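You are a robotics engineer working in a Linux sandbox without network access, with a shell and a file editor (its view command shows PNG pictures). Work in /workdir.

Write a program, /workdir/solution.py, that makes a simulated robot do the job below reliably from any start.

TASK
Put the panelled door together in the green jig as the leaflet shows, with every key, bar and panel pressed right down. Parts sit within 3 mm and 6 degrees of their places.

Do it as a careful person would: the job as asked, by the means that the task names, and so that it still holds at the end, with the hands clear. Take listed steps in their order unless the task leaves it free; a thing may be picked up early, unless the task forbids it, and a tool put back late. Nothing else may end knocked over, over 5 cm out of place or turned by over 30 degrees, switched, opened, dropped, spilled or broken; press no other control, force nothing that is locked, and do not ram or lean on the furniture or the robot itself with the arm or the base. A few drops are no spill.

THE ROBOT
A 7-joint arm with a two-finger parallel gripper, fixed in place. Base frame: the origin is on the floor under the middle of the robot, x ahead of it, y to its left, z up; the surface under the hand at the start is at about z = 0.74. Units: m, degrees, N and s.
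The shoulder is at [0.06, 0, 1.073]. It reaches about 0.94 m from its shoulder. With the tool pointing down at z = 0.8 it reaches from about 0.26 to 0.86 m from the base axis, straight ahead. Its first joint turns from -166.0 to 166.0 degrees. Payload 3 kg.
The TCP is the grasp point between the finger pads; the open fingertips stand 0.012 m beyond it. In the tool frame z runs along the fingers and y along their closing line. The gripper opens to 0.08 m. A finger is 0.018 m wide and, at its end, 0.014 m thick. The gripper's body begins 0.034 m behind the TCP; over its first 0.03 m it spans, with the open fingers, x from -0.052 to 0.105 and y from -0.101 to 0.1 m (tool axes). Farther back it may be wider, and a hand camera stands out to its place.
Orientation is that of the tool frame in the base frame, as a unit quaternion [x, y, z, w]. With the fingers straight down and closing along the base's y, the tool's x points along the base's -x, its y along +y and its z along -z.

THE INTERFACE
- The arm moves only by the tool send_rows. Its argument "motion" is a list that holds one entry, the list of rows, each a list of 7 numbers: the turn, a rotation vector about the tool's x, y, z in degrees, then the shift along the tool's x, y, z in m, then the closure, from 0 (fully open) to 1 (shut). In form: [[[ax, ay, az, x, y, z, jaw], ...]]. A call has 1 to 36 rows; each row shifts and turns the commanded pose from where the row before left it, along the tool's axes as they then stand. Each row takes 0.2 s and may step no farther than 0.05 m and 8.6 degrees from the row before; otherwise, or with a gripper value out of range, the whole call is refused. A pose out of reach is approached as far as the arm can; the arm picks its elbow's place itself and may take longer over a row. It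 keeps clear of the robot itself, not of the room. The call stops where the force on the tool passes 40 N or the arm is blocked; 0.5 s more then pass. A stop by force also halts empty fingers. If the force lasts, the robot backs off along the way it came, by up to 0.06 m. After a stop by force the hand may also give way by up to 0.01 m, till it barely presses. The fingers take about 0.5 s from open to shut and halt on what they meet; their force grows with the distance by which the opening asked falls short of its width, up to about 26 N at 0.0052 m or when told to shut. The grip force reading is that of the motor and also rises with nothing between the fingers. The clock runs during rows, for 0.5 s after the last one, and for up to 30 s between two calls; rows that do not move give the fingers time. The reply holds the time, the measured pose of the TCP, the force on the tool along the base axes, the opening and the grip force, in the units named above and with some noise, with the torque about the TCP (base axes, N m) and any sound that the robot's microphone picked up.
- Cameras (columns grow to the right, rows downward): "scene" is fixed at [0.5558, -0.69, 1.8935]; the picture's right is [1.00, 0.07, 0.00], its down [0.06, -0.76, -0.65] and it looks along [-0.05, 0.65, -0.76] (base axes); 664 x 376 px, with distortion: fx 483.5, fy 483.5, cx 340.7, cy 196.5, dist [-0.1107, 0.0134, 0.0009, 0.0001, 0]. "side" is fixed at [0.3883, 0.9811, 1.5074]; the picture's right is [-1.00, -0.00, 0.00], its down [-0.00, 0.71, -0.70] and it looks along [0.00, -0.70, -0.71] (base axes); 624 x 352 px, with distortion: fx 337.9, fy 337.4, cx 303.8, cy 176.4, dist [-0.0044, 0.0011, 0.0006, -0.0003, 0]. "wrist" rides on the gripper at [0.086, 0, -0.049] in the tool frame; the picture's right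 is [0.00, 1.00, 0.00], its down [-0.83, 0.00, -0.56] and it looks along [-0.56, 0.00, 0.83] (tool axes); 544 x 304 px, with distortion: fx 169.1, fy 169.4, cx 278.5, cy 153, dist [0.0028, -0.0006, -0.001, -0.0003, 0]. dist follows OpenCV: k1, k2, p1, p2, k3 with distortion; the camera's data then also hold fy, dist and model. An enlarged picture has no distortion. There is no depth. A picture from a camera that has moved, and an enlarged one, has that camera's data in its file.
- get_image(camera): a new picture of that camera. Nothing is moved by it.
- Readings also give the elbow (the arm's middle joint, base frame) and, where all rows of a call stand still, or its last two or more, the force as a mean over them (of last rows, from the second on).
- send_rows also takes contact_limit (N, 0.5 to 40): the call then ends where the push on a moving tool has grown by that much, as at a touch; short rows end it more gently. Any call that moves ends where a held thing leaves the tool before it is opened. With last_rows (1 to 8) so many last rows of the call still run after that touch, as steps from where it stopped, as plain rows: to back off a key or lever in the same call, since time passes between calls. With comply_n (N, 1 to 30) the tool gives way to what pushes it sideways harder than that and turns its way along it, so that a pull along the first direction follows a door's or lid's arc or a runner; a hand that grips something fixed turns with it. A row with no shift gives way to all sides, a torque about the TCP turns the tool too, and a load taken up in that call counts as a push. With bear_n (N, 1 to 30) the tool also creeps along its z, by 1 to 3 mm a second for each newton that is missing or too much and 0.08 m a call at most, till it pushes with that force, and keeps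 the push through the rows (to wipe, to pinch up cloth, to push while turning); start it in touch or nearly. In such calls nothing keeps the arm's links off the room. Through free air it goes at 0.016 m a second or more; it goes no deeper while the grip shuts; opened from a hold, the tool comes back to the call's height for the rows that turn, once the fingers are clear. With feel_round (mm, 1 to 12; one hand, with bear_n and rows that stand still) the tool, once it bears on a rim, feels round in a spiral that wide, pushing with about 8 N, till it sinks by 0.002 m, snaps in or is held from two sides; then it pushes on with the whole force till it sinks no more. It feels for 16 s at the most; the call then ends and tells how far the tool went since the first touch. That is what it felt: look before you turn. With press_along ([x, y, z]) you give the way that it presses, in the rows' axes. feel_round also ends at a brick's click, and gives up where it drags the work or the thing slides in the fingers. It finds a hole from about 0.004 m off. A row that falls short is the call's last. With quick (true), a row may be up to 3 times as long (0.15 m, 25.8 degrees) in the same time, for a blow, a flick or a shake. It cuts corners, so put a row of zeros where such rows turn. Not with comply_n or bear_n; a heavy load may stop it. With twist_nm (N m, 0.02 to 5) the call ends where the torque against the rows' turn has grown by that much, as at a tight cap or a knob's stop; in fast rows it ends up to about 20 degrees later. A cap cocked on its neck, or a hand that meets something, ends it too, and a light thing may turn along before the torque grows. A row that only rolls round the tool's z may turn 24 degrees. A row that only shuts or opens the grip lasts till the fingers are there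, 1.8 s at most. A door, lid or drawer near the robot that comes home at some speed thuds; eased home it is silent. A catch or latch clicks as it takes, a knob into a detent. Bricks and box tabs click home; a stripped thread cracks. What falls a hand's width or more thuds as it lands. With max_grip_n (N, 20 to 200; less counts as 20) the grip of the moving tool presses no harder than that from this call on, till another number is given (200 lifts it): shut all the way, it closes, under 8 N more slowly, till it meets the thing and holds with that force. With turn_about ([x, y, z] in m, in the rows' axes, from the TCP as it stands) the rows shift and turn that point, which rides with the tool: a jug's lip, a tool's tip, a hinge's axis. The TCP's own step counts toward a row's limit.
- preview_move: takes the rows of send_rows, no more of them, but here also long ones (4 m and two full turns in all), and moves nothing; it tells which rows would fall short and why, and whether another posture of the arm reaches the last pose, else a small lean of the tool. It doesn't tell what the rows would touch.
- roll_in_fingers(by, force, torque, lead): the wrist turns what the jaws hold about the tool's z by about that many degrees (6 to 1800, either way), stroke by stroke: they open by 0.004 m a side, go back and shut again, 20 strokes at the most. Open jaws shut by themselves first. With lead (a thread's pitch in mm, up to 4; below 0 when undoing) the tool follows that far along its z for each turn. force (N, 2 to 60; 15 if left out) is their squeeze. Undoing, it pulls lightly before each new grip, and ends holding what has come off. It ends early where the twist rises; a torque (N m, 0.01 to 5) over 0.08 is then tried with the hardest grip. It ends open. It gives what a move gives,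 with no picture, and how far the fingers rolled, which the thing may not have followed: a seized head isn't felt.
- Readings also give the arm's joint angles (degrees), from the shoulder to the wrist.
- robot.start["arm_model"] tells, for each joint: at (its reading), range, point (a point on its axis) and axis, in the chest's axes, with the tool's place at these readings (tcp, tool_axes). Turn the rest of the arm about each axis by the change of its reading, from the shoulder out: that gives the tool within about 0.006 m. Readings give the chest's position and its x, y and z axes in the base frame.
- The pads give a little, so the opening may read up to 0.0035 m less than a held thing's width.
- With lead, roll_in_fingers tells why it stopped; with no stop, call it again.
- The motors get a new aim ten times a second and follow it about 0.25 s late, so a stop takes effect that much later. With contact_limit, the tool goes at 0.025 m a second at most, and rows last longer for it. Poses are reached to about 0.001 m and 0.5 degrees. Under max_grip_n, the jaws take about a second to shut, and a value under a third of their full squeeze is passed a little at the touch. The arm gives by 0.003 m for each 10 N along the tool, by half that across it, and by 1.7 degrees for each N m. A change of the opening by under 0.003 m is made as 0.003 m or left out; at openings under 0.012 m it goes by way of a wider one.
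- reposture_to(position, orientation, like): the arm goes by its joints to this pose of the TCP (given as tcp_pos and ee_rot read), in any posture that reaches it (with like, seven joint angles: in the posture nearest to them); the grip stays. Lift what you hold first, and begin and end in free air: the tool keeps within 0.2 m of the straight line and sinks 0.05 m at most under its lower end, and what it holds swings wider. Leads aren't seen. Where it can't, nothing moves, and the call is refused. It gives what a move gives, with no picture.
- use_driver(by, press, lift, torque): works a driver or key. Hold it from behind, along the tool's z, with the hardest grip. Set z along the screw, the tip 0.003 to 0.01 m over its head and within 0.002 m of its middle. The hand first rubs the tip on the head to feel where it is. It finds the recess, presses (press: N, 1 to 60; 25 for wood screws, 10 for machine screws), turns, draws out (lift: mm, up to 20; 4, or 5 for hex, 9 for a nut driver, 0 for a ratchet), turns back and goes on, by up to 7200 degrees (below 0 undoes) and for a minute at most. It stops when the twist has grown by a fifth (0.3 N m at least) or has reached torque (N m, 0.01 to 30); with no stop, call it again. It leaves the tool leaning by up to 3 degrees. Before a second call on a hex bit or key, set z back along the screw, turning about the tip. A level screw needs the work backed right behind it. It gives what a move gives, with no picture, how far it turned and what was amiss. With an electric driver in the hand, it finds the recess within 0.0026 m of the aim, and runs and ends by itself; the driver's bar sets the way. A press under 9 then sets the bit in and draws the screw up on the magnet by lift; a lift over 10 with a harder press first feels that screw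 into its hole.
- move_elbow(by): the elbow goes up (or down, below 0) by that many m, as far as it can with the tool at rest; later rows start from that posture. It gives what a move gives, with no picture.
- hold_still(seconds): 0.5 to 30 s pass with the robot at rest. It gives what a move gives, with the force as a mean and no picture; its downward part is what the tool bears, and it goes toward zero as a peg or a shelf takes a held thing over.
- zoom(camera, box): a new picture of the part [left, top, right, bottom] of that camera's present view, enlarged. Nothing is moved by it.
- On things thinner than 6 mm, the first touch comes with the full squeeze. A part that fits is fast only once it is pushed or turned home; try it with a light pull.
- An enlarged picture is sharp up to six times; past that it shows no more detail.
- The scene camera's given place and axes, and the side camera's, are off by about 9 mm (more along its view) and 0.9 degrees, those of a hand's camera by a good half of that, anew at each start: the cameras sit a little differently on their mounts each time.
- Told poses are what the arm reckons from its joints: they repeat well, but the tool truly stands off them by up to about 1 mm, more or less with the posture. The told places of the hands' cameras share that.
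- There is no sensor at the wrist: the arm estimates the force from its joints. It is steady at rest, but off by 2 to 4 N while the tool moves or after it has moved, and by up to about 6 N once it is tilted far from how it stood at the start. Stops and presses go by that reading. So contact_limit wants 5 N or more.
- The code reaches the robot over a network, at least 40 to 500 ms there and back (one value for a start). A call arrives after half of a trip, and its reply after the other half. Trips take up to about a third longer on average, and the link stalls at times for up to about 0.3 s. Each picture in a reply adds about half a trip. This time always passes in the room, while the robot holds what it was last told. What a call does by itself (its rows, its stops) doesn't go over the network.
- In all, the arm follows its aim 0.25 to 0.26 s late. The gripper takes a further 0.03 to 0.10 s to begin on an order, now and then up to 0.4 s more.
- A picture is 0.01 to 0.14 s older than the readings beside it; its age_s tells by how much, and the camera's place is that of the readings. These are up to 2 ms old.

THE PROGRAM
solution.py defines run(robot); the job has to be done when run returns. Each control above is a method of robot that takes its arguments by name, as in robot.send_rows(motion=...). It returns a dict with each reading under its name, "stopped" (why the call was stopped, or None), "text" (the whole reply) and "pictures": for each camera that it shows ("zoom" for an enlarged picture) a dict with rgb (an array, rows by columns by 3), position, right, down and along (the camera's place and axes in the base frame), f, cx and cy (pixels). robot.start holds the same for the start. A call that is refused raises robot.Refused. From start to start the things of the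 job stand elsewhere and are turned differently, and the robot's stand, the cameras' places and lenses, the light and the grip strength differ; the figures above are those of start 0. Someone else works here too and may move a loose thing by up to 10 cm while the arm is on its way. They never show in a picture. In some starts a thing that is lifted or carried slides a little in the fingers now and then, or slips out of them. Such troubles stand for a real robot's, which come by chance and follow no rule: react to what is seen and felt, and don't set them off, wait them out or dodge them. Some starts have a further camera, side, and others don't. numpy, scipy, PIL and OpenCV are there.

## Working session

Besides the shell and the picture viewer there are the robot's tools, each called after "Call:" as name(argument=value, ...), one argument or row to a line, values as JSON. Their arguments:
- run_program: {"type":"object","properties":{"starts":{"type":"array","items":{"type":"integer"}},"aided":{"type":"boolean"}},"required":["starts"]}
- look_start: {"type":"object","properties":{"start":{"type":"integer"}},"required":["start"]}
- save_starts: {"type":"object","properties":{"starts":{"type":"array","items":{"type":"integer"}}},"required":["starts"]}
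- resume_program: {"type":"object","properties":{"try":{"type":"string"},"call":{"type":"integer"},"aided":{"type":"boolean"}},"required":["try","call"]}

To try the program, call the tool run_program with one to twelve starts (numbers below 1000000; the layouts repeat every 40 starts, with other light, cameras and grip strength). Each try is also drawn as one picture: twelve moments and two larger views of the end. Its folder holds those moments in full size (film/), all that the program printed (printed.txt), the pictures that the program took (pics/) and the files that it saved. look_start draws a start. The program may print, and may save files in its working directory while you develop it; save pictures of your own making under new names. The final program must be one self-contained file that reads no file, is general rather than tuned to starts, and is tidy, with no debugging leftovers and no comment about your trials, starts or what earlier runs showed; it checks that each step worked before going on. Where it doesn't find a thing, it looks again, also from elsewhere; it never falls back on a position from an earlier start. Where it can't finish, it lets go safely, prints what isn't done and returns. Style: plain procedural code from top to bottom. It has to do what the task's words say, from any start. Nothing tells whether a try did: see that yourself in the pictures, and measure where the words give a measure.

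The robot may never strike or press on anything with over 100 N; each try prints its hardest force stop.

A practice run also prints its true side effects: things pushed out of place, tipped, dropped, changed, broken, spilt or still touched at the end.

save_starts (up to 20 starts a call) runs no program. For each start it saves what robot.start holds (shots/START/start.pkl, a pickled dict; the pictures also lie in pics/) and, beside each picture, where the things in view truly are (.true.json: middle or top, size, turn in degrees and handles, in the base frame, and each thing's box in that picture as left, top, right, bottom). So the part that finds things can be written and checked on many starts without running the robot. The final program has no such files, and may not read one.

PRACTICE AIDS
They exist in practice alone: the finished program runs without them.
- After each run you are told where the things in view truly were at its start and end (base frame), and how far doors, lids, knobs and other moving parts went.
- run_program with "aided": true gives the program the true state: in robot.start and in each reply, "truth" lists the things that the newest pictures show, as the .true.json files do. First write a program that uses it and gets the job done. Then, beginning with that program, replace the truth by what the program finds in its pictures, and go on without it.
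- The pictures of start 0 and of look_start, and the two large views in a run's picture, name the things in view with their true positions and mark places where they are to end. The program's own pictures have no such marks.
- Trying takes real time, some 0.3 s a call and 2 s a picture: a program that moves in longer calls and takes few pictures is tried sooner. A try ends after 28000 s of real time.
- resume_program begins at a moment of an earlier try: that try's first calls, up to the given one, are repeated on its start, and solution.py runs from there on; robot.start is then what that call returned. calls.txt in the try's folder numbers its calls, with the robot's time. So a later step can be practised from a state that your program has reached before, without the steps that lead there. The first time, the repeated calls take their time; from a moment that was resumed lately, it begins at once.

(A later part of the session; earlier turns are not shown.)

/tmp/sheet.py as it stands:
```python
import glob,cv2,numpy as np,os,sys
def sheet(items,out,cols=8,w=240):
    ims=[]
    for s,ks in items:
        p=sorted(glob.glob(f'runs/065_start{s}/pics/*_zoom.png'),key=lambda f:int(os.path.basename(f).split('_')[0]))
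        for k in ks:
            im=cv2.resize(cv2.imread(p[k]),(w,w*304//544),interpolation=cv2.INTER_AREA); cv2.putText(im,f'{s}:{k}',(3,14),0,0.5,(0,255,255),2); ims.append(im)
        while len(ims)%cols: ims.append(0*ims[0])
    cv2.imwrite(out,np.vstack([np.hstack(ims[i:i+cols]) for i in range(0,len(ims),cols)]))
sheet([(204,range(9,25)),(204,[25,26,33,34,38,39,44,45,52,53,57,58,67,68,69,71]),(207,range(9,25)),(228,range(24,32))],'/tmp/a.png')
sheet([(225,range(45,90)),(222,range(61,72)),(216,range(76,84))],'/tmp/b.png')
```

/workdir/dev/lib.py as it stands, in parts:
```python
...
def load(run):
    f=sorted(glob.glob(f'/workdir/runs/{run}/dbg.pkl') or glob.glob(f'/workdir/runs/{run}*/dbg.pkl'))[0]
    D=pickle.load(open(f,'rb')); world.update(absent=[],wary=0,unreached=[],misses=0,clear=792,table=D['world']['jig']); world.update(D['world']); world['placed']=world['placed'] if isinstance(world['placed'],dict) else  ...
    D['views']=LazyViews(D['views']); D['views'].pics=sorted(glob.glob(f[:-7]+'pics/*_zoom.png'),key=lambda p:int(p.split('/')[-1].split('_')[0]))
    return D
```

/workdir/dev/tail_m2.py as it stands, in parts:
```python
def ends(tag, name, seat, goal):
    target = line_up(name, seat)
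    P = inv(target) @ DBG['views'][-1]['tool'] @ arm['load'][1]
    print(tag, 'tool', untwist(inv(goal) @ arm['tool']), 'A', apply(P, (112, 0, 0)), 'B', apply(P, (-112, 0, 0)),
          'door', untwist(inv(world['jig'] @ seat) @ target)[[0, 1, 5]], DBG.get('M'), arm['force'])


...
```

Call:
run_program(
  starts=[242,245,248,251,254,257,260,263,266,269,272,275],
  aided=false,
)

```text
start 242: the program ran to its end; ended at 1635 s after 1009 calls; force stops 0; side effects: none; picture: runs/068_start242/film.png
truly, at the start (base frame, m): long mitred stile middle [0.234, 0.485, 0.757], turned 39.0 degrees; short mitred rail middle [0.353, 0.406, 0.757], turned 39.0 degrees; short cross bar middle [0.729, -0.033, 0.754], turned 47.0 degrees; long mitred stile middle [0.277, 0.432, 0.757], turned 39.0 degrees; short mitred rail middle [0.396, 0.354, 0.757], turned 39.0 degrees; short cross bar middle [0.758, -0.06, 0.754], turned 47.0 degrees; long middle bar middle [0.71, 0.012, 0.757], turned 47.0 degrees; walnut panel middle [0.77, -0.207, 0.758], turned -43.0 degrees; walnut panel middle [0.872, -0.097, 0.758], turned -43.0 degrees; oak panel middle [0.821, -0.152, 0.758], turned -43.0 degrees; oak panel middle [0.88, 0.021, 0.758], turned -43.0 degrees; walnut panel middle [0.922, -0.042, 0.758], turned -43.0 degrees; walnut panel middle [0.71, -0.165, 0.758], turned -43.0 degrees; butterfly key middle [0.201, 0.31, 0.76], turned 6.0 degrees; butterfly key middle [0.241, 0.26, 0.76], turned -15.0 degrees; butterfly key middle [0.251, 0.315, 0.76], turned -45.0 degrees
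truly, at the end (base frame, m): long mitred stile middle [0.477, 0.136, 0.763], turned -45.0 degrees; short mitred rail middle [0.452, 0.281, 0.763], turned -135.0 degrees; short cross bar middle [0.511, 0.222, 0.765], turned 45.0 degrees; long mitred stile middle [0.596, 0.255, 0.763], turned 135.0 degrees; short mitred rail middle [0.623, 0.11, 0.763], turned 45.0 degrees; short cross bar middle [0.563, 0.169, 0.765], turned 45.0 degrees; long middle bar middle [0.537, 0.196, 0.763], turned 135.0 degrees; walnut panel middle [0.563, 0.117, 0.769], turned -45.0 degrees; walnut panel middle [0.459, 0.222, 0.769], turned -45.0 degrees; oak panel middle [0.564, 0.222, 0.769], turned -45.0 degrees; oak panel middle [0.511, 0.17, 0.769], turned -45.0 degrees; walnut panel middle [0.616, 0.169, 0.769], turned -45.0 degrees; walnut panel middle [0.511, 0.274, 0.769], turned -45.0 degrees; butterfly key middle [0.391, 0.222, 0.771], turned 88.0 degrees; butterfly key middle [0.683, 0.169, 0.771], turned -91.0 degrees; butterfly key middle [0.563, 0.049, 0.771], turned 0.0 degrees

start 245: the program ran to its end; ended at 1295 s after 917 calls; force stops 0; side effects: none; picture: runs/068_start245/film.png
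truly, at the start (base frame, m): long mitred stile middle [0.171, 0.666, 0.757], turned 42.0 degrees; short mitred rail middle [0.292, 0.593, 0.757], turned 42.0 degrees; short cross bar middle [0.645, 0.16, 0.754], turned 46.0 degrees; long mitred stile middle [0.216, 0.616, 0.757], turned 42.0 degrees; short mitred rail middle [0.338, 0.542, 0.757], turned 42.0 degrees; short cross bar middle [0.674, 0.132, 0.754], turned 46.0 degrees; long middle bar middle [0.628, 0.205, 0.757], turned 46.0 degrees; walnut panel middle [0.682, -0.015, 0.758], turned -44.0 degrees; walnut panel middle [0.787, 0.093, 0.758], turned -44.0 degrees; oak panel middle [0.734, 0.039, 0.758], turned -44.0 degrees; oak panel middle [0.797, 0.211, 0.758], turned -44.0 degrees; walnut panel middle [0.839, 0.147, 0.758], turned -44.0 degrees; walnut panel middle [0.624, 0.028, 0.758], turned -44.0 degrees; butterfly key middle [0.16, 0.467, 0.76], turned -58.0 degrees; butterfly key middle [0.198, 0.425, 0.76], turned -50.0 degrees; butterfly key middle [0.194, 0.497, 0.76], turned -42.0 degrees
truly, at the end (base frame, m): long mitred stile middle [0.441, 0.314, 0.763], turned -45.0 degrees; short mitred rail middle [0.416, 0.459, 0.763], turned -135.0 degrees; short cross bar middle [0.475, 0.399, 0.766], turned 45.0 degrees; long mitred stile middle [0.56, 0.432, 0.763], turned 135.0 degrees; short mitred rail middle [0.586, 0.288, 0.763], turned 45.0 degrees; short cross bar middle [0.527, 0.347, 0.765], turned 45.0 degrees; long middle bar middle [0.501, 0.373, 0.763], turned 135.0 degrees; walnut panel middle [0.423, 0.399, 0.769], turned -45.0 degrees; walnut panel middle [0.58, 0.347, 0.769], turned -45.0 degrees; oak panel middle [0.527, 0.399, 0.769], turned -45.0 degrees; oak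 panel middle [0.475, 0.347, 0.769], turned -45.0 degrees; walnut panel middle [0.528, 0.295, 0.769], turned -45.0 degrees; walnut panel middle [0.475, 0.451, 0.769], turned -45.0 degrees; butterfly key middle [0.475, 0.519, 0.771], turned 0.0 degrees; butterfly key middle [0.647, 0.347, 0.771], turned -90.0 degrees; butterfly key middle [0.355, 0.399, 0.771], turned -90.0 degrees

start 248: the program ran to its end; ended at 1292 s after 921 calls; force stops 0; side effects: none; picture: runs/068_start248/film.png
truly, at the start (base frame, m): long mitred stile middle [0.463, 0.368, 0.757], turned -5.0 degrees; short mitred rail middle [0.493, 0.229, 0.757], turned -5.0 degrees; short cross bar middle [0.408, -0.382, 0.754], turned 1.0 degrees; long mitred stile middle [0.457, 0.3, 0.757], turned -5.0 degrees; short mitred rail middle [0.487, 0.161, 0.757], turned -5.0 degrees; short cross bar middle [0.408, -0.422, 0.754], turned 1.0 degrees; long middle bar middle [0.427, -0.338, 0.757], turned 1.0 degrees; walnut panel middle [0.31, -0.532, 0.758], turned -89.0 degrees; walnut panel middle [0.46, -0.529, 0.758], turned -89.0 degrees; oak panel middle [0.385, -0.531, 0.758], turned -89.0 degrees; oak panel middle [0.551, -0.454, 0.758], turned -89.0 degrees; walnut panel middle [0.535, -0.528, 0.758], turned -89.0 degrees; walnut panel middle [0.299, -0.46, 0.758], turned -89.0 degrees; butterfly key middle [0.291, 0.233, 0.76], turned -157.0 degrees; butterfly key middle [0.306, 0.183, 0.76], turned -97.0 degrees; butterfly key middle [0.356, 0.235, 0.76], turned -89.0 degrees
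truly, at the end (base frame, m): long mitred stile middle [0.383, -0.09, 0.763], turned -90.0 degrees; short mitred rail middle [0.468, 0.03, 0.763], turned -180.0 degrees; short cross bar middle [0.468, -0.054, 0.766], turned 0.0 degrees; long mitred stile middle [0.551, -0.091, 0.763], turned 90.0 degrees; short mitred rail middle [0.468, -0.212, 0.763], turned 0.0 degrees; short cross bar middle [0.467, -0.128, 0.765], turned 0.0 degrees; long middle bar middle [0.468, -0.091, 0.763], turned 90.0 degrees; walnut panel middle [0.504, -0.164, 0.769], turned -90.0 degrees; walnut panel middle [0.431, -0.016, 0.769], turned -90.0 degrees; oak panel middle [0.505, -0.091, 0.769], turned -90.0 degrees; oak panel middle [0.43, -0.091, 0.769], turned -90.0 degrees; walnut panel middle [0.505, -0.017, 0.769], turned -90.0 degrees; walnut panel middle [0.43, -0.164, 0.769], turned -90.0 degrees; butterfly key middle [0.552, 0.032, 0.771], turned 135.0 degrees; butterfly key middle [0.552, -0.213, 0.771], turned -135.0 degrees; butterfly key middle [0.382, 0.031, 0.771], turned -136.0 degrees

start 251: the program ran to its end; ended at 1425 s after 959 calls; force stops 0; side effects: none; picture: runs/068_start251/film.png
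truly, at the start (base frame, m): long mitred stile middle [0.182, 0.553, 0.757], turned -142.0 degrees; short mitred rail middle [0.315, 0.458, 0.757], turned 45.0 degrees; short cross bar middle [0.656, -0.007, 0.754], turned 47.0 degrees; long mitred stile middle [0.238, 0.477, 0.757], turned 45.0 degrees; short mitred rail middle [0.363, 0.41, 0.757], turned 45.0 degrees; short cross bar middle [0.685, -0.035, 0.754], turned 47.0 degrees; long middle bar middle [0.638, 0.038, 0.757], turned 47.0 degrees; walnut panel middle [0.695, -0.181, 0.758], turned -43.0 degrees; walnut panel middle [0.798, -0.072, 0.758], turned -43.0 degrees; oak panel middle [0.746, -0.127, 0.758], turned -43.0 degrees; oak panel middle [0.807, 0.045, 0.758], turned -43.0 degrees; walnut panel middle [0.899, 0.015, 0.758], turned 25.0 degrees; walnut panel middle [0.636, -0.139, 0.758], turned -43.0 degrees; butterfly key middle [0.136, 0.332, 0.752], turned -46.0 degrees; butterfly key middle [0.196, 0.255, 0.747], turned 128.0 degrees; butterfly key middle [0.223, 0.357, 0.76], turned -39.0 degrees
truly, at the end (base frame, m): long mitred stile middle [0.441, 0.172, 0.763], turned -45.0 degrees; short mitred rail middle [0.415, 0.316, 0.763], turned -135.0 degrees; short cross bar middle [0.475, 0.257, 0.765], turned 45.0 degrees; long mitred stile middle [0.56, 0.29, 0.763], turned 135.0 degrees; short mitred rail middle [0.586, 0.145, 0.763], turned 45.0 degrees; short cross bar middle [0.527, 0.205, 0.765], turned 45.0 degrees; long middle bar middle [0.501, 0.231, 0.763], turned 135.0 degrees; walnut panel middle [0.58, 0.205, 0.769], turned -45.0 degrees; walnut panel middle [0.423, 0.257, 0.769], turned -45.0 degrees; oak panel middle [0.527, 0.257, 0.769], turned -45.0 degrees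; oak panel middle [0.475, 0.205, 0.769], turned -45.0 degrees; walnut panel middle [0.475, 0.309, 0.769], turned 45.0 degrees; walnut panel middle [0.528, 0.153, 0.769], turned -45.0 degrees; butterfly key middle [0.475, 0.377, 0.771], turned 0.0 degrees; butterfly key middle [0.647, 0.205, 0.771], turned 90.0 degrees; butterfly key middle [0.355, 0.257, 0.771], turned -90.0 degrees

start 254: the program ran to its end; ended at 1318 s after 894 calls; force stops 1, the hardest at 40 N; side effects: none; picture: runs/068_start254/film.png
truly, at the start (base frame, m): long mitred stile middle [0.452, 0.322, 0.757], turned -2.0 degrees; short mitred rail middle [0.488, 0.184, 0.757], turned -2.0 degrees; short cross bar middle [0.409, -0.41, 0.754], turned 2.0 degrees; long mitred stile middle [0.449, 0.254, 0.757], turned -2.0 degrees; short mitred rail middle [0.486, 0.116, 0.757], turned -2.0 degrees; short cross bar middle [0.41, -0.45, 0.754], turned 2.0 degrees; long middle bar middle [0.427, -0.365, 0.757], turned 2.0 degrees; walnut panel middle [0.313, -0.561, 0.758], turned -88.0 degrees; walnut panel middle [0.463, -0.556, 0.758], turned -88.0 degrees; oak panel middle [0.388, -0.559, 0.758], turned -88.0 degrees; oak panel middle [0.553, -0.48, 0.758], turned -88.0 degrees; walnut panel middle [0.538, -0.554, 0.758], turned -88.0 degrees; walnut panel middle [0.301, -0.489, 0.758], turned -88.0 degrees; butterfly key middle [0.303, 0.214, 0.76], turned -96.0 degrees; butterfly key middle [0.28, 0.138, 0.76], turned -14.0 degrees; butterfly key middle [0.341, 0.207, 0.76], turned -35.0 degrees
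truly, at the end (base frame, m): long mitred stile middle [0.383, -0.141, 0.763], turned -90.0 degrees; short mitred rail middle [0.467, -0.02, 0.763], turned 180.0 degrees; short cross bar middle [0.467, -0.104, 0.766], turned 0.0 degrees; long mitred stile middle [0.551, -0.141, 0.763], turned 90.0 degrees; short mitred rail middle [0.467, -0.262, 0.763], turned 0.0 degrees; short cross bar middle [0.468, -0.178, 0.766], turned 0.0 degrees; long middle bar middle [0.467, -0.141, 0.763], turned 90.0 degrees; walnut panel middle [0.43, -0.067, 0.769], turned -90.0 degrees; walnut panel middle [0.504, -0.215, 0.769], turned -90.0 degrees; oak panel middle [0.505, -0.141, 0.769], turned -90.0 degrees; oak panel middle [0.431, -0.141, 0.769], turned -90.0 degrees; walnut panel middle [0.43, -0.215, 0.769], turned -90.0 degrees; walnut panel middle [0.504, -0.067, 0.769], turned -90.0 degrees; butterfly key middle [0.382, -0.262, 0.771], turned -45.0 degrees; butterfly key middle [0.552, -0.263, 0.771], turned 45.0 degrees; butterfly key middle [0.382, -0.019, 0.771], turned -135.0 degrees

start 257: the program ran to its end; ended at 1302 s after 915 calls; force stops 0; side effects: none; picture: runs/068_start257/film.png
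truly, at the start (base frame, m): long mitred stile middle [0.455, 0.268, 0.756], turned -18.0 degrees; short mitred rail middle [0.547, 0.101, 0.757], turned 0.0 degrees; short cross bar middle [0.488, -0.468, 0.754], turned -8.0 degrees; long mitred stile middle [0.505, 0.169, 0.757], turned 0.0 degrees; short mitred rail middle [0.547, 0.033, 0.757], turned 0.0 degrees; short cross bar middle [0.482, -0.507, 0.754], turned -8.0 degrees; long middle bar middle [0.513, -0.427, 0.757], turned -8.0 degrees; walnut panel middle [0.369, -0.601, 0.758], turned -98.0 degrees; walnut panel middle [0.518, -0.621, 0.758], turned -98.0 degrees; oak panel middle [0.443, -0.611, 0.758], turned -98.0 degrees; oak panel middle [0.619, -0.56, 0.758], turned -98.0 degrees; walnut panel middle [0.592, -0.631, 0.758], turned -98.0 degrees; walnut panel middle [0.369, -0.528, 0.758], turned -98.0 degrees; butterfly key middle [0.374, 0.117, 0.76], turned -72.0 degrees; butterfly key middle [0.365, 0.039, 0.76], turned -92.0 degrees; butterfly key middle [0.41, 0.095, 0.76], turned -84.0 degrees
truly, at the end (base frame, m): long mitred stile middle [0.601, -0.191, 0.763], turned 90.0 degrees; short mitred rail middle [0.518, -0.07, 0.763], turned -180.0 degrees; short cross bar middle [0.518, -0.154, 0.765], turned 0.0 degrees; long mitred stile middle [0.433, -0.191, 0.763], turned -90.0 degrees; short mitred rail middle [0.517, -0.312, 0.763], turned 0.0 degrees; short cross bar middle [0.517, -0.228, 0.765], turned 0.0 degrees; long middle bar middle [0.517, -0.191, 0.763], turned 90.0 degrees; walnut panel middle [0.481, -0.117, 0.769], turned -90.0 degrees; walnut panel middle [0.555, -0.265, 0.769], turned -90.0 degrees; oak panel middle [0.555, -0.191, 0.769], turned -90.0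 degrees; oak panel middle [0.481, -0.191, 0.769], turned -90.0 degrees; walnut panel middle [0.481, -0.265, 0.769], turned -90.0 degrees; walnut panel middle [0.554, -0.117, 0.769], turned -90.0 degrees; butterfly key middle [0.602, -0.069, 0.771], turned -45.0 degrees; butterfly key middle [0.602, -0.313, 0.771], turned -135.0 degrees; butterfly key middle [0.432, -0.069, 0.771], turned -137.0 degrees

start 260: the program ran to its end; ended at 1418 s after 912 calls; force stops 0; side effects: none; picture: runs/068_start260/film.png
truly, at the start (base frame, m): long mitred stile middle [0.539, 0.291, 0.757], turned 0.0 degrees; short mitred rail middle [0.581, 0.155, 0.757], turned 0.0 degrees; short cross bar middle [0.519, -0.408, 0.754], turned 3.0 degrees; long mitred stile middle [0.539, 0.223, 0.757], turned 0.0 degrees; short mitred rail middle [0.58, 0.087, 0.757], turned 0.0 degrees; short cross bar middle [0.521, -0.448, 0.754], turned 3.0 degrees; long middle bar middle [0.536, -0.363, 0.757], turned 3.0 degrees; walnut panel middle [0.428, -0.561, 0.758], turned -87.0 degrees; walnut panel middle [0.578, -0.552, 0.758], turned -87.0 degrees; oak panel middle [0.503, -0.557, 0.758], turned -87.0 degrees; oak panel middle [0.665, -0.473, 0.758], turned -87.0 degrees; walnut panel middle [0.675, -0.564, 0.758], turned -31.0 degrees; walnut panel middle [0.414, -0.49, 0.758], turned -87.0 degrees; butterfly key middle [0.399, 0.15, 0.76], turned -100.0 degrees; butterfly key middle [0.398, 0.094, 0.76], turned -92.0 degrees; butterfly key middle [0.444, 0.149, 0.76], turned -84.0 degrees
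truly, at the end (base frame, m): long mitred stile middle [0.484, -0.14, 0.763], turned -90.0 degrees; short mitred rail middle [0.568, -0.02, 0.763], turned -180.0 degrees; short cross bar middle [0.568, -0.104, 0.765], turned 0.0 degrees; long mitred stile middle [0.652, -0.141, 0.763], turned 90.0 degrees; short mitred rail middle [0.567, -0.262, 0.763], turned 0.0 degrees; short cross bar middle [0.568, -0.178, 0.765], turned 0.0 degrees; long middle bar middle [0.568, -0.141, 0.763], turned 90.0 degrees; walnut panel middle [0.531, -0.066, 0.769], turned -90.0 degrees; walnut panel middle [0.605, -0.215, 0.769], turned -90.0 degrees; oak panel middle [0.605, -0.141, 0.769], turned -90.0 degrees; oak panel middle [0.531, -0.141, 0.769], turned -90.0 degrees; walnut panel middle [0.531, -0.214, 0.769], turned 0.0 degrees; walnut panel middle [0.606, -0.066, 0.769], turned -90.0 degrees; butterfly key middle [0.653, -0.018, 0.771], turned -45.0 degrees; butterfly key middle [0.652, -0.262, 0.771], turned -135.0 degrees; butterfly key middle [0.483, -0.019, 0.771], turned -135.0 degrees

start 263: the program ran to its end; ended at 1644 s after 1058 calls; force stops 0; side effects: none; picture: runs/068_start263/film.png
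truly, at the start (base frame, m): long mitred stile middle [0.236, 0.536, 0.757], turned 47.0 degrees; short mitred rail middle [0.364, 0.474, 0.757], turned 47.0 degrees; short cross bar middle [0.735, 0.032, 0.754], turned 38.0 degrees; long mitred stile middle [0.286, 0.49, 0.757], turned 47.0 degrees; short mitred rail middle [0.414, 0.428, 0.757], turned 47.0 degrees; short cross bar middle [0.759, 0.001, 0.754], turned 38.0 degrees; long middle bar middle [0.723, 0.079, 0.757], turned 38.0 degrees; walnut panel middle [0.748, -0.146, 0.758], turned -52.0 degrees; walnut panel middle [0.866, -0.053, 0.758], turned -52.0 degrees; oak panel middle [0.807, -0.099, 0.758], turned -52.0 degrees; oak panel middle [0.892, 0.062, 0.758], turned -52.0 degrees; walnut panel middle [0.942, -0.016, 0.758], turned -32.0 degrees; walnut panel middle [0.695, -0.096, 0.758], turned -52.0 degrees; butterfly key middle [0.245, 0.337, 0.76], turned -53.0 degrees; butterfly key middle [0.262, 0.254, 0.747], turned -39.0 degrees; butterfly key middle [0.276, 0.37, 0.76], turned -37.0 degrees
truly, at the end (base frame, m): long mitred stile middle [0.512, 0.172, 0.763], turned -45.0 degrees; short mitred rail middle [0.487, 0.317, 0.763], turned -135.0 degrees; short cross bar middle [0.546, 0.258, 0.765], turned 45.0 degrees; long mitred stile middle [0.632, 0.291, 0.763], turned 135.0 degrees; short mitred rail middle [0.658, 0.146, 0.763], turned 45.0 degrees; short cross bar middle [0.598, 0.205, 0.766], turned 45.0 degrees; long middle bar middle [0.573, 0.231, 0.763], turned 135.0 degrees; walnut panel middle [0.494, 0.258, 0.769], turned -45.0 degrees; walnut panel middle [0.651, 0.205, 0.769], turned -45.0 degrees; oak panel middle [0.599, 0.257, 0.769], turned -45.0 degrees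; oak panel middle [0.546, 0.205, 0.769], turned -45.0 degrees; walnut panel middle [0.599, 0.153, 0.769], turned -45.0 degrees; walnut panel middle [0.546, 0.31, 0.769], turned -45.0 degrees; butterfly key middle [0.598, 0.085, 0.771], turned 0.0 degrees; butterfly key middle [0.426, 0.257, 0.771], turned -91.0 degrees; butterfly key middle [0.718, 0.206, 0.771], turned -90.0 degrees

start 266: the program ran to its end; ended at 1825 s after 1034 calls; force stops 0; side effects: none; picture: runs/068_start266/film.png
truly, at the start (base frame, m): long mitred stile middle [0.18, 0.736, 0.757], turned 45.0 degrees; short mitred rail middle [0.305, 0.669, 0.757], turned 45.0 degrees; short cross bar middle [0.651, 0.248, 0.754], turned 44.0 degrees; long mitred stile middle [0.228, 0.688, 0.757], turned 45.0 degrees; short mitred rail middle [0.353, 0.621, 0.757], turned 45.0 degrees; short cross bar middle [0.679, 0.219, 0.754], turned 44.0 degrees; long middle bar middle [0.635, 0.294, 0.757], turned 44.0 degrees; walnut panel middle [0.683, 0.072, 0.758], turned -46.0 degrees; walnut panel middle [0.791, 0.177, 0.758], turned -46.0 degrees; oak panel middle [0.737, 0.125, 0.758], turned -46.0 degrees; oak panel middle [0.805, 0.294, 0.758], turned -46.0 degrees; walnut panel middle [0.844, 0.229, 0.758], turned -46.0 degrees; walnut panel middle [0.626, 0.117, 0.758], turned -46.0 degrees; butterfly key middle [0.181, 0.537, 0.76], turned -55.0 degrees; butterfly key middle [0.22, 0.497, 0.76], turned -47.0 degrees; butterfly key middle [0.212, 0.568, 0.76], turned -39.0 degrees
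truly, at the end (base frame, m): long mitred stile middle [0.441, 0.385, 0.763], turned -45.0 degrees; short mitred rail middle [0.415, 0.53, 0.763], turned -135.0 degrees; short cross bar middle [0.475, 0.471, 0.766], turned 45.0 degrees; long mitred stile middle [0.56, 0.504, 0.763], turned 135.0 degrees; short mitred rail middle [0.587, 0.359, 0.763], turned 45.0 degrees; short cross bar middle [0.527, 0.418, 0.765], turned 45.0 degrees; long middle bar middle [0.501, 0.445, 0.763], turned 135.0 degrees; walnut panel middle [0.422, 0.471, 0.769], turned -45.0 degrees; walnut panel middle [0.579, 0.418, 0.769], turned -45.0 degrees; oak panel middle [0.527, 0.471, 0.769], turned -45.0 degrees; oak panel middle [0.475, 0.419, 0.769], turned -45.0 degrees; walnut panel middle [0.527, 0.366, 0.769], turned -45.0 degrees; walnut panel middle [0.475, 0.523, 0.769], turned -45.0 degrees; butterfly key middle [0.355, 0.471, 0.771], turned -90.0 degrees; butterfly key middle [0.647, 0.418, 0.771], turned -90.0 degrees; butterfly key middle [0.474, 0.59, 0.771], turned 0.0 degrees

start 269: the program ran to its end; ended at 1683 s after 941 calls; force stops 0; side effects: none; picture: runs/068_start269/film.png
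truly, at the start (base frame, m): long mitred stile middle [0.26, 0.605, 0.757], turned 42.0 degrees; short mitred rail middle [0.383, 0.532, 0.757], turned 42.0 degrees; short cross bar middle [0.735, 0.068, 0.754], turned 51.0 degrees; long mitred stile middle [0.306, 0.554, 0.757], turned 42.0 degrees; short mitred rail middle [0.429, 0.482, 0.757], turned 42.0 degrees; short cross bar middle [0.766, 0.043, 0.754], turned 51.0 degrees; long middle bar middle [0.713, 0.111, 0.757], turned 51.0 degrees; walnut panel middle [0.787, -0.103, 0.758], turned -39.0 degrees; walnut panel middle [0.881, 0.014, 0.758], turned -39.0 degrees; oak panel middle [0.834, -0.045, 0.758], turned -39.0 degrees; oak panel middle [0.882, 0.132, 0.758], turned -39.0 degrees; walnut panel middle [0.929, 0.072, 0.758], turned -39.0 degrees; walnut panel middle [0.725, -0.066, 0.758], turned -39.0 degrees; butterfly key middle [0.223, 0.41, 0.76], turned -106.0 degrees; butterfly key middle [0.278, 0.374, 0.76], turned -44.0 degrees; butterfly key middle [0.286, 0.436, 0.76], turned -42.0 degrees
truly, at the end (base frame, m): long mitred stile middle [0.513, 0.243, 0.763], turned -45.0 degrees; short mitred rail middle [0.487, 0.388, 0.763], turned -135.0 degrees; short cross bar middle [0.547, 0.329, 0.765], turned 45.0 degrees; long mitred stile middle [0.632, 0.362, 0.763], turned 135.0 degrees; short mitred rail middle [0.658, 0.217, 0.763], turned 45.0 degrees; short cross bar middle [0.599, 0.276, 0.765], turned 45.0 degrees; long middle bar middle [0.573, 0.302, 0.763], turned 135.0 degrees; walnut panel middle [0.495, 0.329, 0.769], turned -45.0 degrees; walnut panel middle [0.651, 0.276, 0.769], turned -45.0 degrees; oak panel middle [0.599, 0.329, 0.769], turned -45.0 degrees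; oak panel middle [0.547, 0.277, 0.769], turned -45.0 degrees; walnut panel middle [0.599, 0.224, 0.769], turned -45.0 degrees; walnut panel middle [0.547, 0.381, 0.769], turned -45.0 degrees; butterfly key middle [0.547, 0.449, 0.771], turned 179.0 degrees; butterfly key middle [0.719, 0.277, 0.771], turned -90.0 degrees; butterfly key middle [0.427, 0.328, 0.771], turned -90.0 degrees

start 272: the program ran to its end; ended at 1358 s after 902 calls; force stops 0; side effects: none; picture: runs/068_start272/film.png
truly, at the start (base frame, m): long mitred stile middle [0.436, 0.342, 0.757], turned 3.0 degrees; short mitred rail middle [0.485, 0.208, 0.757], turned 3.0 degrees; short cross bar middle [0.419, -0.35, 0.754], turned 5.0 degrees; long mitred stile middle [0.439, 0.274, 0.757], turned 3.0 degrees; short mitred rail middle [0.489, 0.14, 0.757], turned 3.0 degrees; short cross bar middle [0.423, -0.39, 0.754], turned 5.0 degrees; long middle bar middle [0.435, -0.304, 0.757], turned 5.0 degrees; walnut panel middle [0.333, -0.507, 0.758], turned -85.0 degrees; walnut panel middle [0.483, -0.493, 0.758], turned -85.0 degrees; oak panel middle [0.408, -0.5, 0.758], turned -85.0 degrees; oak panel middle [0.567, -0.411, 0.758], turned -85.0 degrees; walnut panel middle [0.557, -0.486, 0.758], turned -85.0 degrees; walnut panel middle [0.317, -0.436, 0.758], turned -85.0 degrees; butterfly key middle [0.304, 0.192, 0.76], turned -97.0 degrees; butterfly key middle [0.307, 0.136, 0.76], turned -89.0 degrees; butterfly key middle [0.349, 0.195, 0.76], turned -81.0 degrees
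truly, at the end (base frame, m): long mitred stile middle [0.383, -0.09, 0.763], turned -90.0 degrees; short mitred rail middle [0.468, 0.03, 0.763], turned -180.0 degrees; short cross bar middle [0.468, -0.053, 0.766], turned 0.0 degrees; long mitred stile middle [0.551, -0.091, 0.763], turned 90.0 degrees; short mitred rail middle [0.468, -0.211, 0.763], turned 0.0 degrees; short cross bar middle [0.468, -0.127, 0.766], turned 0.0 degrees; long middle bar middle [0.468, -0.09, 0.763], turned 90.0 degrees; walnut panel middle [0.431, -0.017, 0.769], turned -90.0 degrees; walnut panel middle [0.505, -0.164, 0.769], turned -90.0 degrees; oak panel middle [0.504, -0.09, 0.769], turned -90.0 degrees; oak panel middle [0.431, -0.09, 0.769], turned -90.0 degrees; walnut panel middle [0.431, -0.164, 0.769], turned -90.0 degrees; walnut panel middle [0.505, -0.016, 0.769], turned -90.0 degrees; butterfly key middle [0.552, 0.032, 0.771], turned -45.0 degrees; butterfly key middle [0.552, -0.213, 0.771], turned 45.0 degrees; butterfly key middle [0.382, 0.031, 0.771], turned -136.0 degrees

start 275: the program ran to its end; ended at 1408 s after 947 calls; force stops 0; side effects: none; picture: runs/068_start275/film.png
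truly, at the start (base frame, m): long mitred stile middle [0.214, 0.599, 0.757], turned -126.0 degrees; short mitred rail middle [0.37, 0.554, 0.757], turned 45.0 degrees; short cross bar middle [0.702, 0.138, 0.754], turned 45.0 degrees; long mitred stile middle [0.292, 0.572, 0.757], turned 45.0 degrees; short mitred rail middle [0.418, 0.506, 0.757], turned 45.0 degrees; short cross bar middle [0.731, 0.109, 0.754], turned 45.0 degrees; long middle bar middle [0.685, 0.183, 0.757], turned 45.0 degrees; walnut panel middle [0.737, -0.038, 0.758], turned -45.0 degrees; walnut panel middle [0.843, 0.069, 0.758], turned -45.0 degrees; oak panel middle [0.79, 0.016, 0.758], turned -45.0 degrees; oak panel middle [0.855, 0.187, 0.758], turned -45.0 degrees; walnut panel middle [0.895, 0.123, 0.758], turned -45.0 degrees; walnut panel middle [0.679, 0.006, 0.758], turned -45.0 degrees; butterfly key middle [0.205, 0.408, 0.756], turned 32.0 degrees; butterfly key middle [0.286, 0.381, 0.76], turned -47.0 degrees; butterfly key middle [0.278, 0.452, 0.76], turned -39.0 degrees
truly, at the end (base frame, m): long mitred stile middle [0.596, 0.397, 0.763], turned 135.0 degrees; short mitred rail middle [0.451, 0.423, 0.763], turned -135.0 degrees; short cross bar middle [0.511, 0.364, 0.765], turned 45.0 degrees; long mitred stile middle [0.477, 0.278, 0.763], turned -45.0 degrees; short mitred rail middle [0.622, 0.252, 0.763], turned 45.0 degrees; short cross bar middle [0.563, 0.312, 0.765], turned 45.0 degrees; long middle bar middle [0.537, 0.338, 0.763], turned 135.0 degrees; walnut panel middle [0.458, 0.363, 0.769], turned -45.0 degrees; walnut panel middle [0.616, 0.312, 0.769], turned -45.0 degrees; oak panel middle [0.563, 0.364, 0.769], turned -45.0 degrees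; oak panel middle [0.511, 0.312, 0.769], turned -45.0 degrees; walnut panel middle [0.562, 0.259, 0.769], turned -45.0 degrees; walnut panel middle [0.511, 0.417, 0.769], turned -45.0 degrees; butterfly key middle [0.683, 0.311, 0.771], turned -90.0 degrees; butterfly key middle [0.511, 0.484, 0.771], turned 0.0 degrees; butterfly key middle [0.39, 0.364, 0.771], turned -91.0 degrees
```

```bash
cd /workdir && for d in runs/068_*; do echo -n "${d: -3}[$(head -c 200 $d/printed.txt)] "; cmp $d/solution.py solution.py; done; echo; python - <<'E'
import glob,cv2,json,numpy as np,os
ims=[]
J={242:(537,196),245:(501,373),248:(468,-91),251:(501,231),254:(467,-141),257:(517,-191),260:(568,-141),263:(573,231),266:(501,445),269:(573,302),272:(468,-90),275:(537,338)}
for s,j in J.items():
    p=sorted(glob.glob(f'runs/068_start{s}/pics/*_zoom.json'),key=lambda f:int(os.path.basename(f).split('_')[0]))
    im=cv2.resize(cv2.imread(p[-1][:-4]+'png'),(544,304)); cv2.putText(im,'%d n=%d'%(s,len(p)),(5,20),0,0.6,(0,255,255),2); ims.append(im)
    out=''
    for k,f in enumerate(p):
        if k<9: continue
        c=json.load(open(f)); pos=np.array(c['position'])*1000; al=np.array(c['along']); dn=np.array(c['down'])
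        tz=0.83*al-0.56*dn; tx=-0.56*al-0.83*dn; tcp=pos-86*tx+49*tz
        sight=al-0.2*dn; hit=pos+sight*(760-pos[2])/sight[2]
        d=tcp[:2]-j; a=np.radians(90 if j[1]<0 else 135); x=abs(d@[np.cos(a),np.sin(a)]); y=abs(d@[-np.sin(a),np.cos(a)])
        vert=tz[2]<-0.9985
        if pos[2]>1080: ch='S'
        elif np.linalg.norm(hit[:2]-j)<12 and pos[2]>960: ch='|'
        elif tcp[2]<822 and x<150 and y<115: ch='j'
        elif tcp[2]<800: ch='P'
        elif tcp[2]<818: ch='h'
        else: ch='c'
        out+=ch
    print(s,out)
cv2.imwrite('/tmp/ends.png',np.vstack([np.hstack(ims[i:i+3]) for i in range(0,12,3)]))
E
```

```text
242[] 245[] 248[] 251[] 254[] 257[] 260[] 263[] 266[] 269[] 272[] 275[] 
242 Scchjjj|cchjjj|cchjjj|cchjjj|cchjjj|cccchhcchccchjjj|ccccScchjjj|cchjjj|Scchjjjj|cchjjjj|cchjjjj|cchjjj|cchccchjjj|cchjjj|cccchccchjjj|cchccchjjj|Scchjjj||
245 Scchjjj|cchjjj|cchjjj|cchcccchjjj|cchjjj|cchjjj|cchjjj|cchjjj|Scchjjjj|cchjjjj|cchjjjj|cchjjj|cchjjj|cchjjj|cchjjj|cccchjjj|cchjjj||
248 Scchjjj|cchjjj|cchjjj|cchcccchjjj|cchjjj|cchjjj|cchjjj|cchjjj|SccccScchjjjj|cchjjjj|cchjjjjj|cchjjj|cchScchjjj|cchjjj|cchjjj|cchjjj|Scchjjj||
251 Scchjjj|cchjjj|cchjjj|cchjjj|cccchhcchccchjjj|cccchjjj|cchjjj|cchjjj|Scchjjjj|cchjjjjj|cchjjjjj|cchjjj|cchScchjjj|cchccchjjj|cchjjj|cchjjj|Scchjjj||
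254 Scchjjj|cchjjj|cchjjj|cchjjj|cchjjj|cchjjj|cchjjj|cchjjj|Scchjjjjj|cchjjjj|cchjjjj|cchjjj|cchjjj|cchjjj|cchjjj|cccchjjj|cchjjj||
257 Scchjjjccchjjjccchjjjccchjjjccchjjj|cchjjj|cchjjj|cchjjjcScchjjjj|cchjjjjccchjjjj|cchjjj|cchjjjccchjjjccchjjjccchjjjccchccchjjjcc
260 Scchjjj|cchjjj|cchjjj|cchjjj|cchjjj|cchjjj|cchjjj|cchjjj|Scchjjjj|cchjjjj|cchjjjj|cchjjj|cchjjj|cchjjj|cchjjj|cccchjjj|cchccchjjj||
263 Scchjjj|cchjjj|cchjjj|cchScchjjj|cchjjj|cccchhcchccchjjj|cchjjj|cccchhcchccchjjj|Scchjjjj|cchjjjj|cchjjjj|cchjjj|cchccchjjj|cchjjj|cchjjj|cccchccchjjj|cchccchjjj||
266 Scchjjj|cchjjj|cchjjj|cchjjj|cchjjj|cchScchjjj|cchjjj|ccccSccccSccSccccScchccSccccSScchccccchhcchccchjjj|Scchjjjj|cchjjjj|cchjjjj|cchjjj|cchjjj|cchjjj|cchjjj|cchjjj|cchccchjjj||
269 Scchjjj|cchjjj|cchjjj|cchjjj|cchjjj|cchjjj|cchjjj|cchjjj|Scchjjjjj|cchjjjj|cchjjjj|cchjjj|cchccchjjj|cchjjj|cchjjj|cchccchjjj|cchccchjjj||
272 Scchjjj|cchjjj|cchjjj|cchjjj|cchjjj|cchjjj|cchjjj|cchjjj|Scchjjjj|cchjjjj|cchjjjj|cchjjj|cchjjj|cchjjj|cccchjjj|cccchjjj|cchjjj||
275 Scchcchjjj|cccchjjj|cchjjj|cchjjj|cccccjjj|cchjjj|cchjjj|cchjjj|Scchjjjj|cchjjjj|cchjjjj|cchcchjjj|cchccchjjj|cchjjj|cchjjj|cchjjj|cchccchjjj||
```

View /tmp/ends.png

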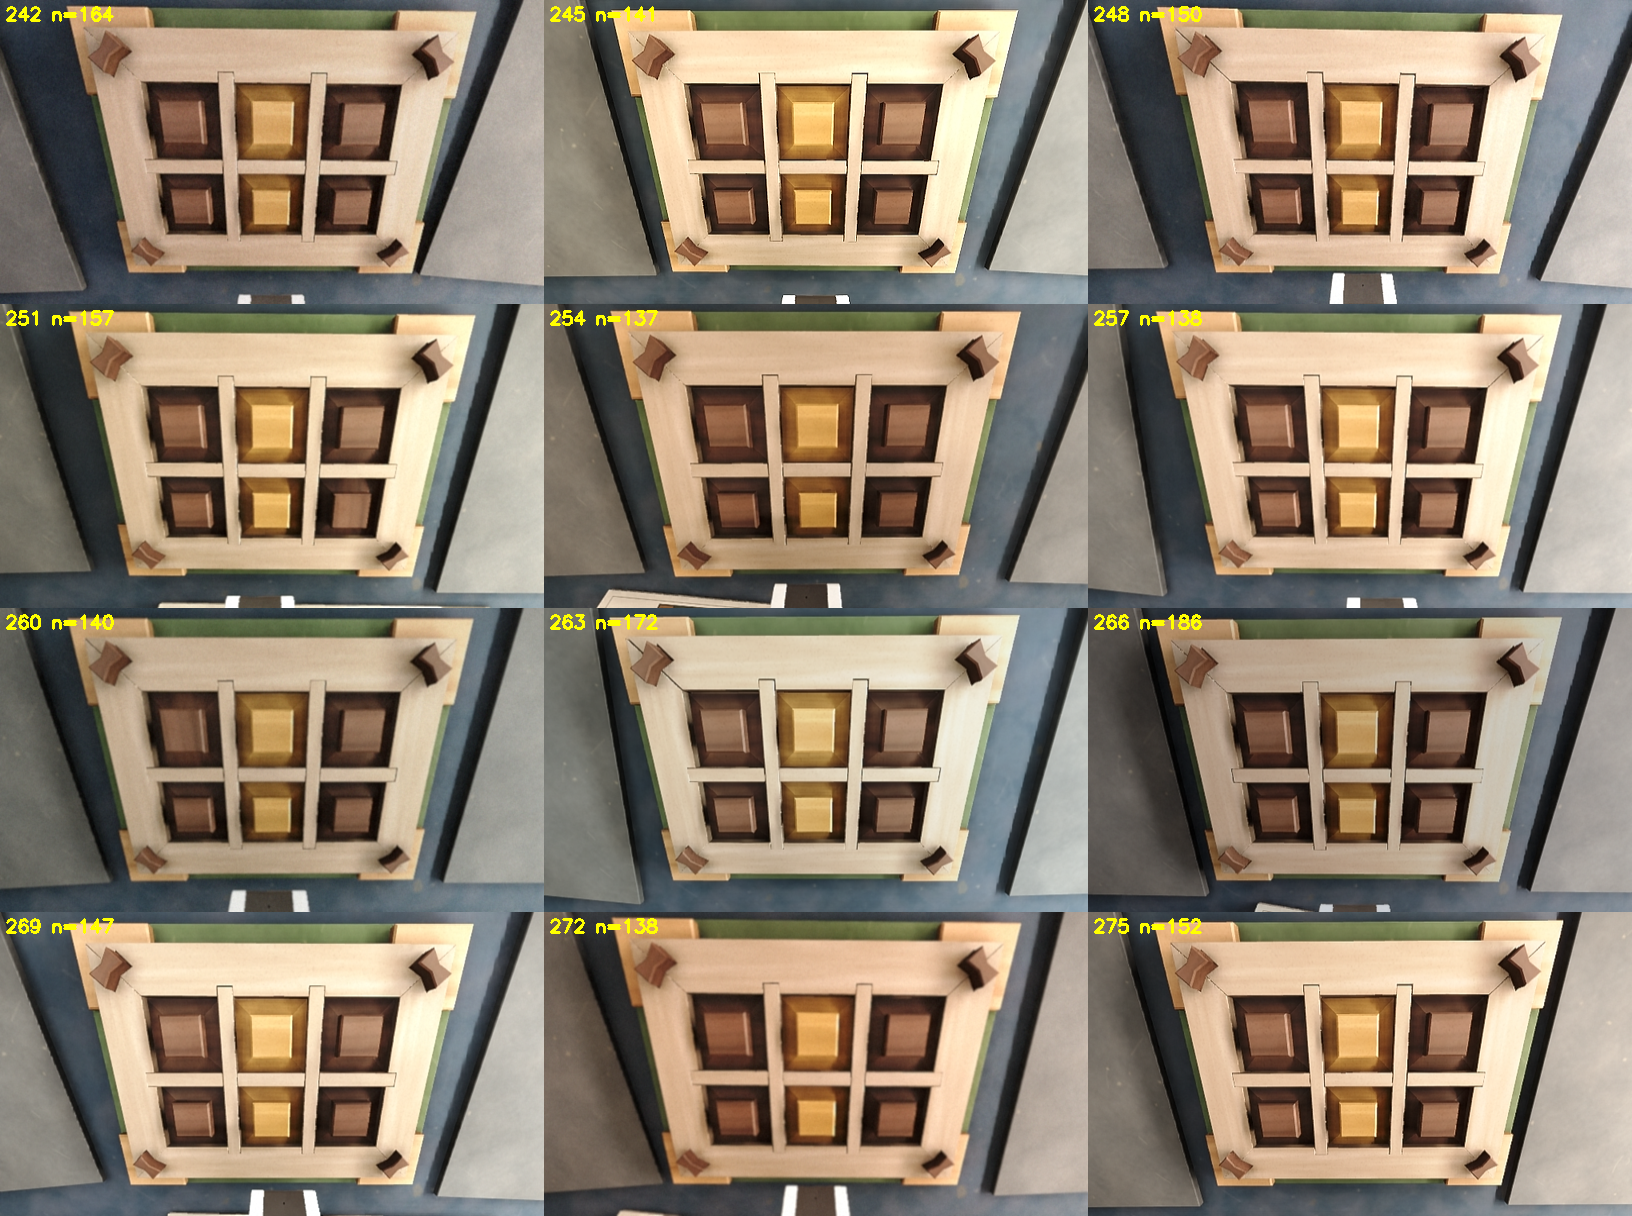

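```bash
cd /workdir && sed -i 's/065_start/068_start/; /^sheet(/d' /tmp/sheet.py && cat >> /tmp/sheet.py <<'E'
sheet([(245,range(31,39)),(248,range(31,39)),(263,range(31,39)),(275,range(9,17)),(266,range(45,53)),(266,[63,64,67,72,80,88,91,92]),(266,[93,95,97,98,101,104,108,111]),(248,range(109,117)),(251,range(112,120)),(275,range(97,105))],'/tmp/a.png')
E
python /tmp/sheet.py
```

```text
(no output)
```

View /tmp/a.png

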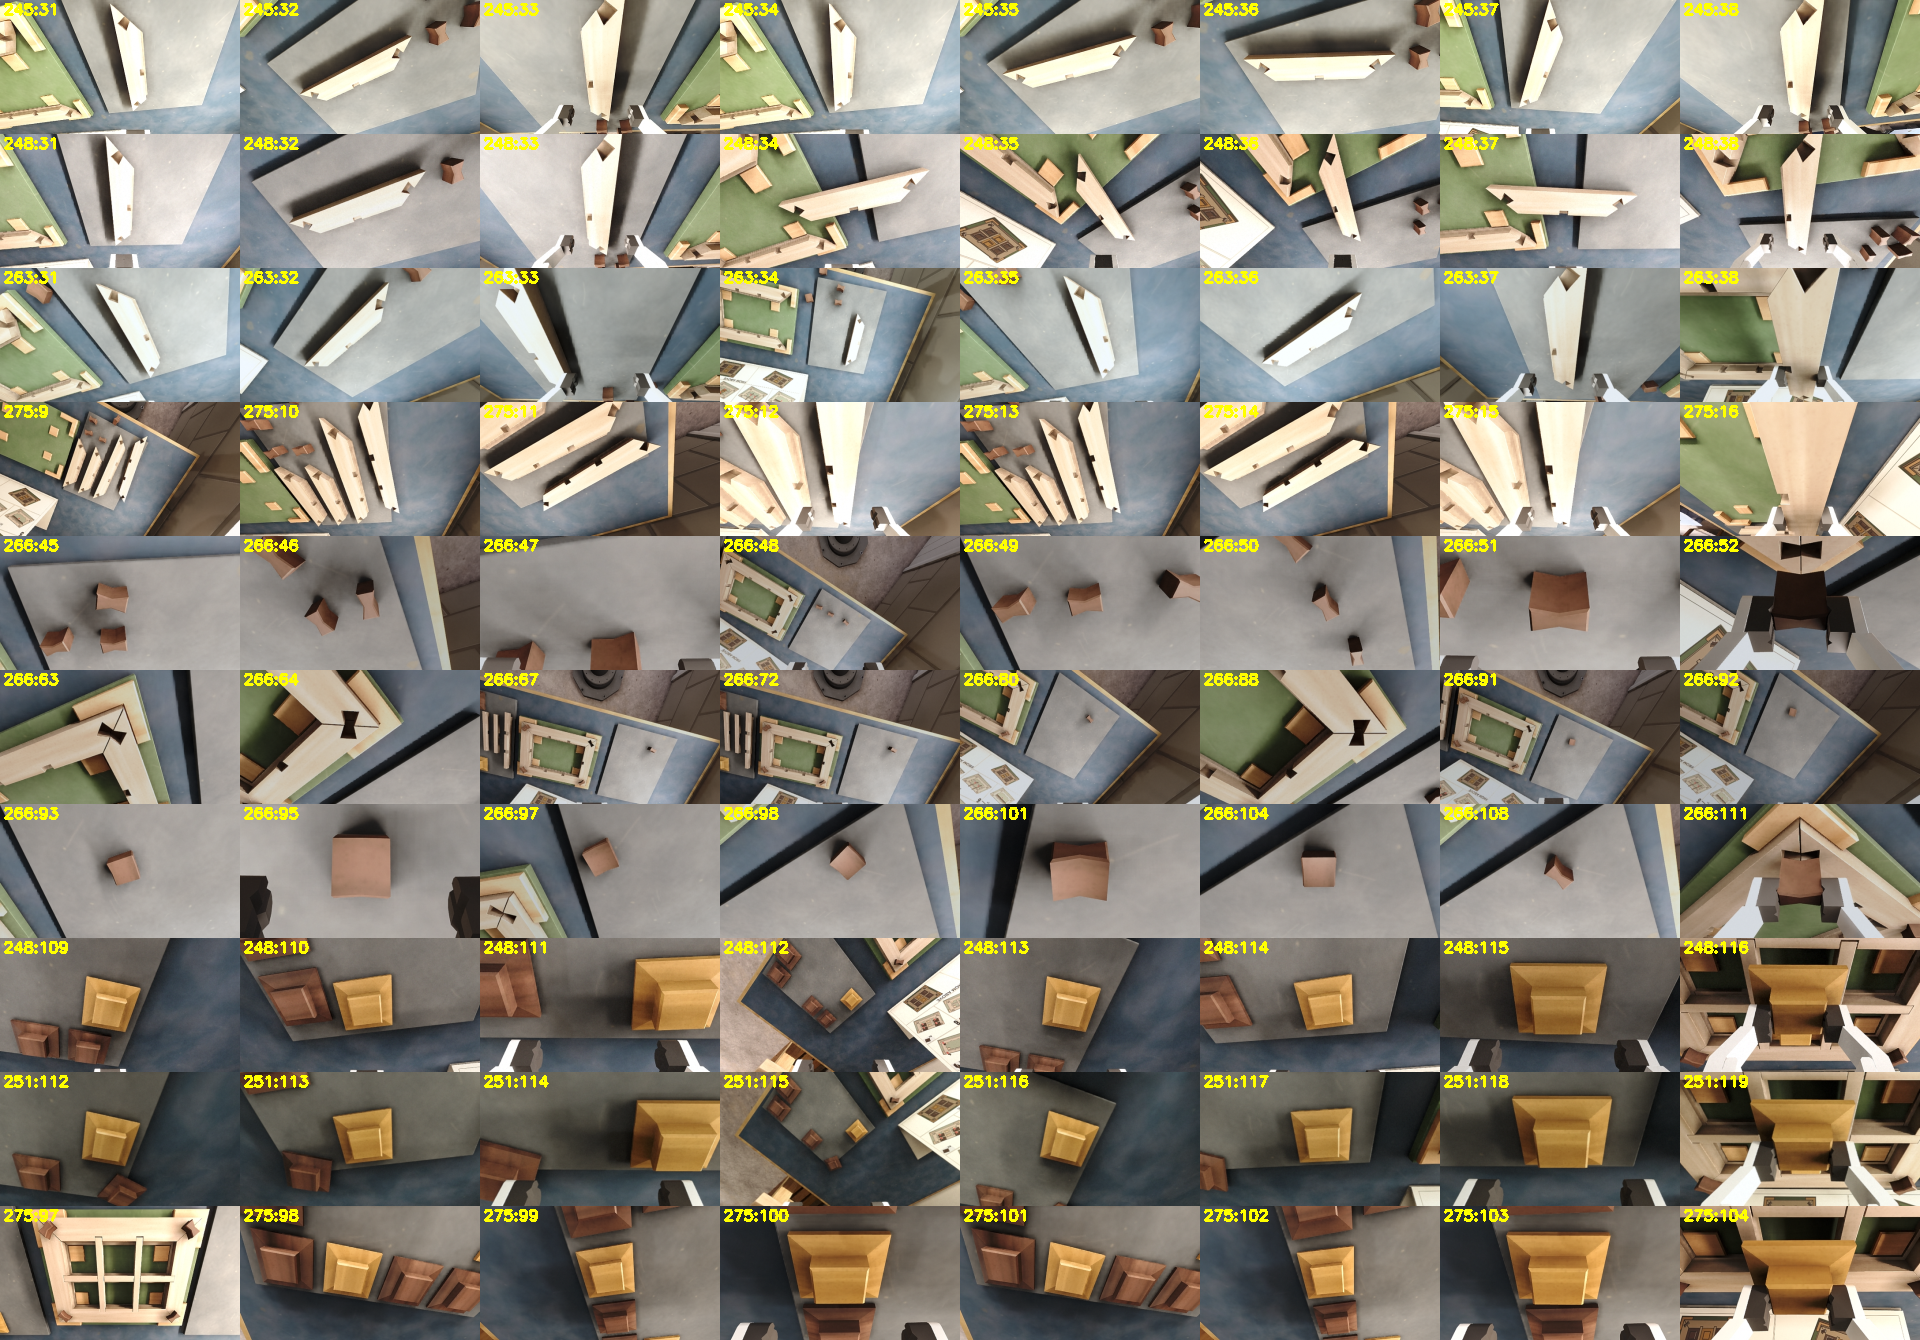

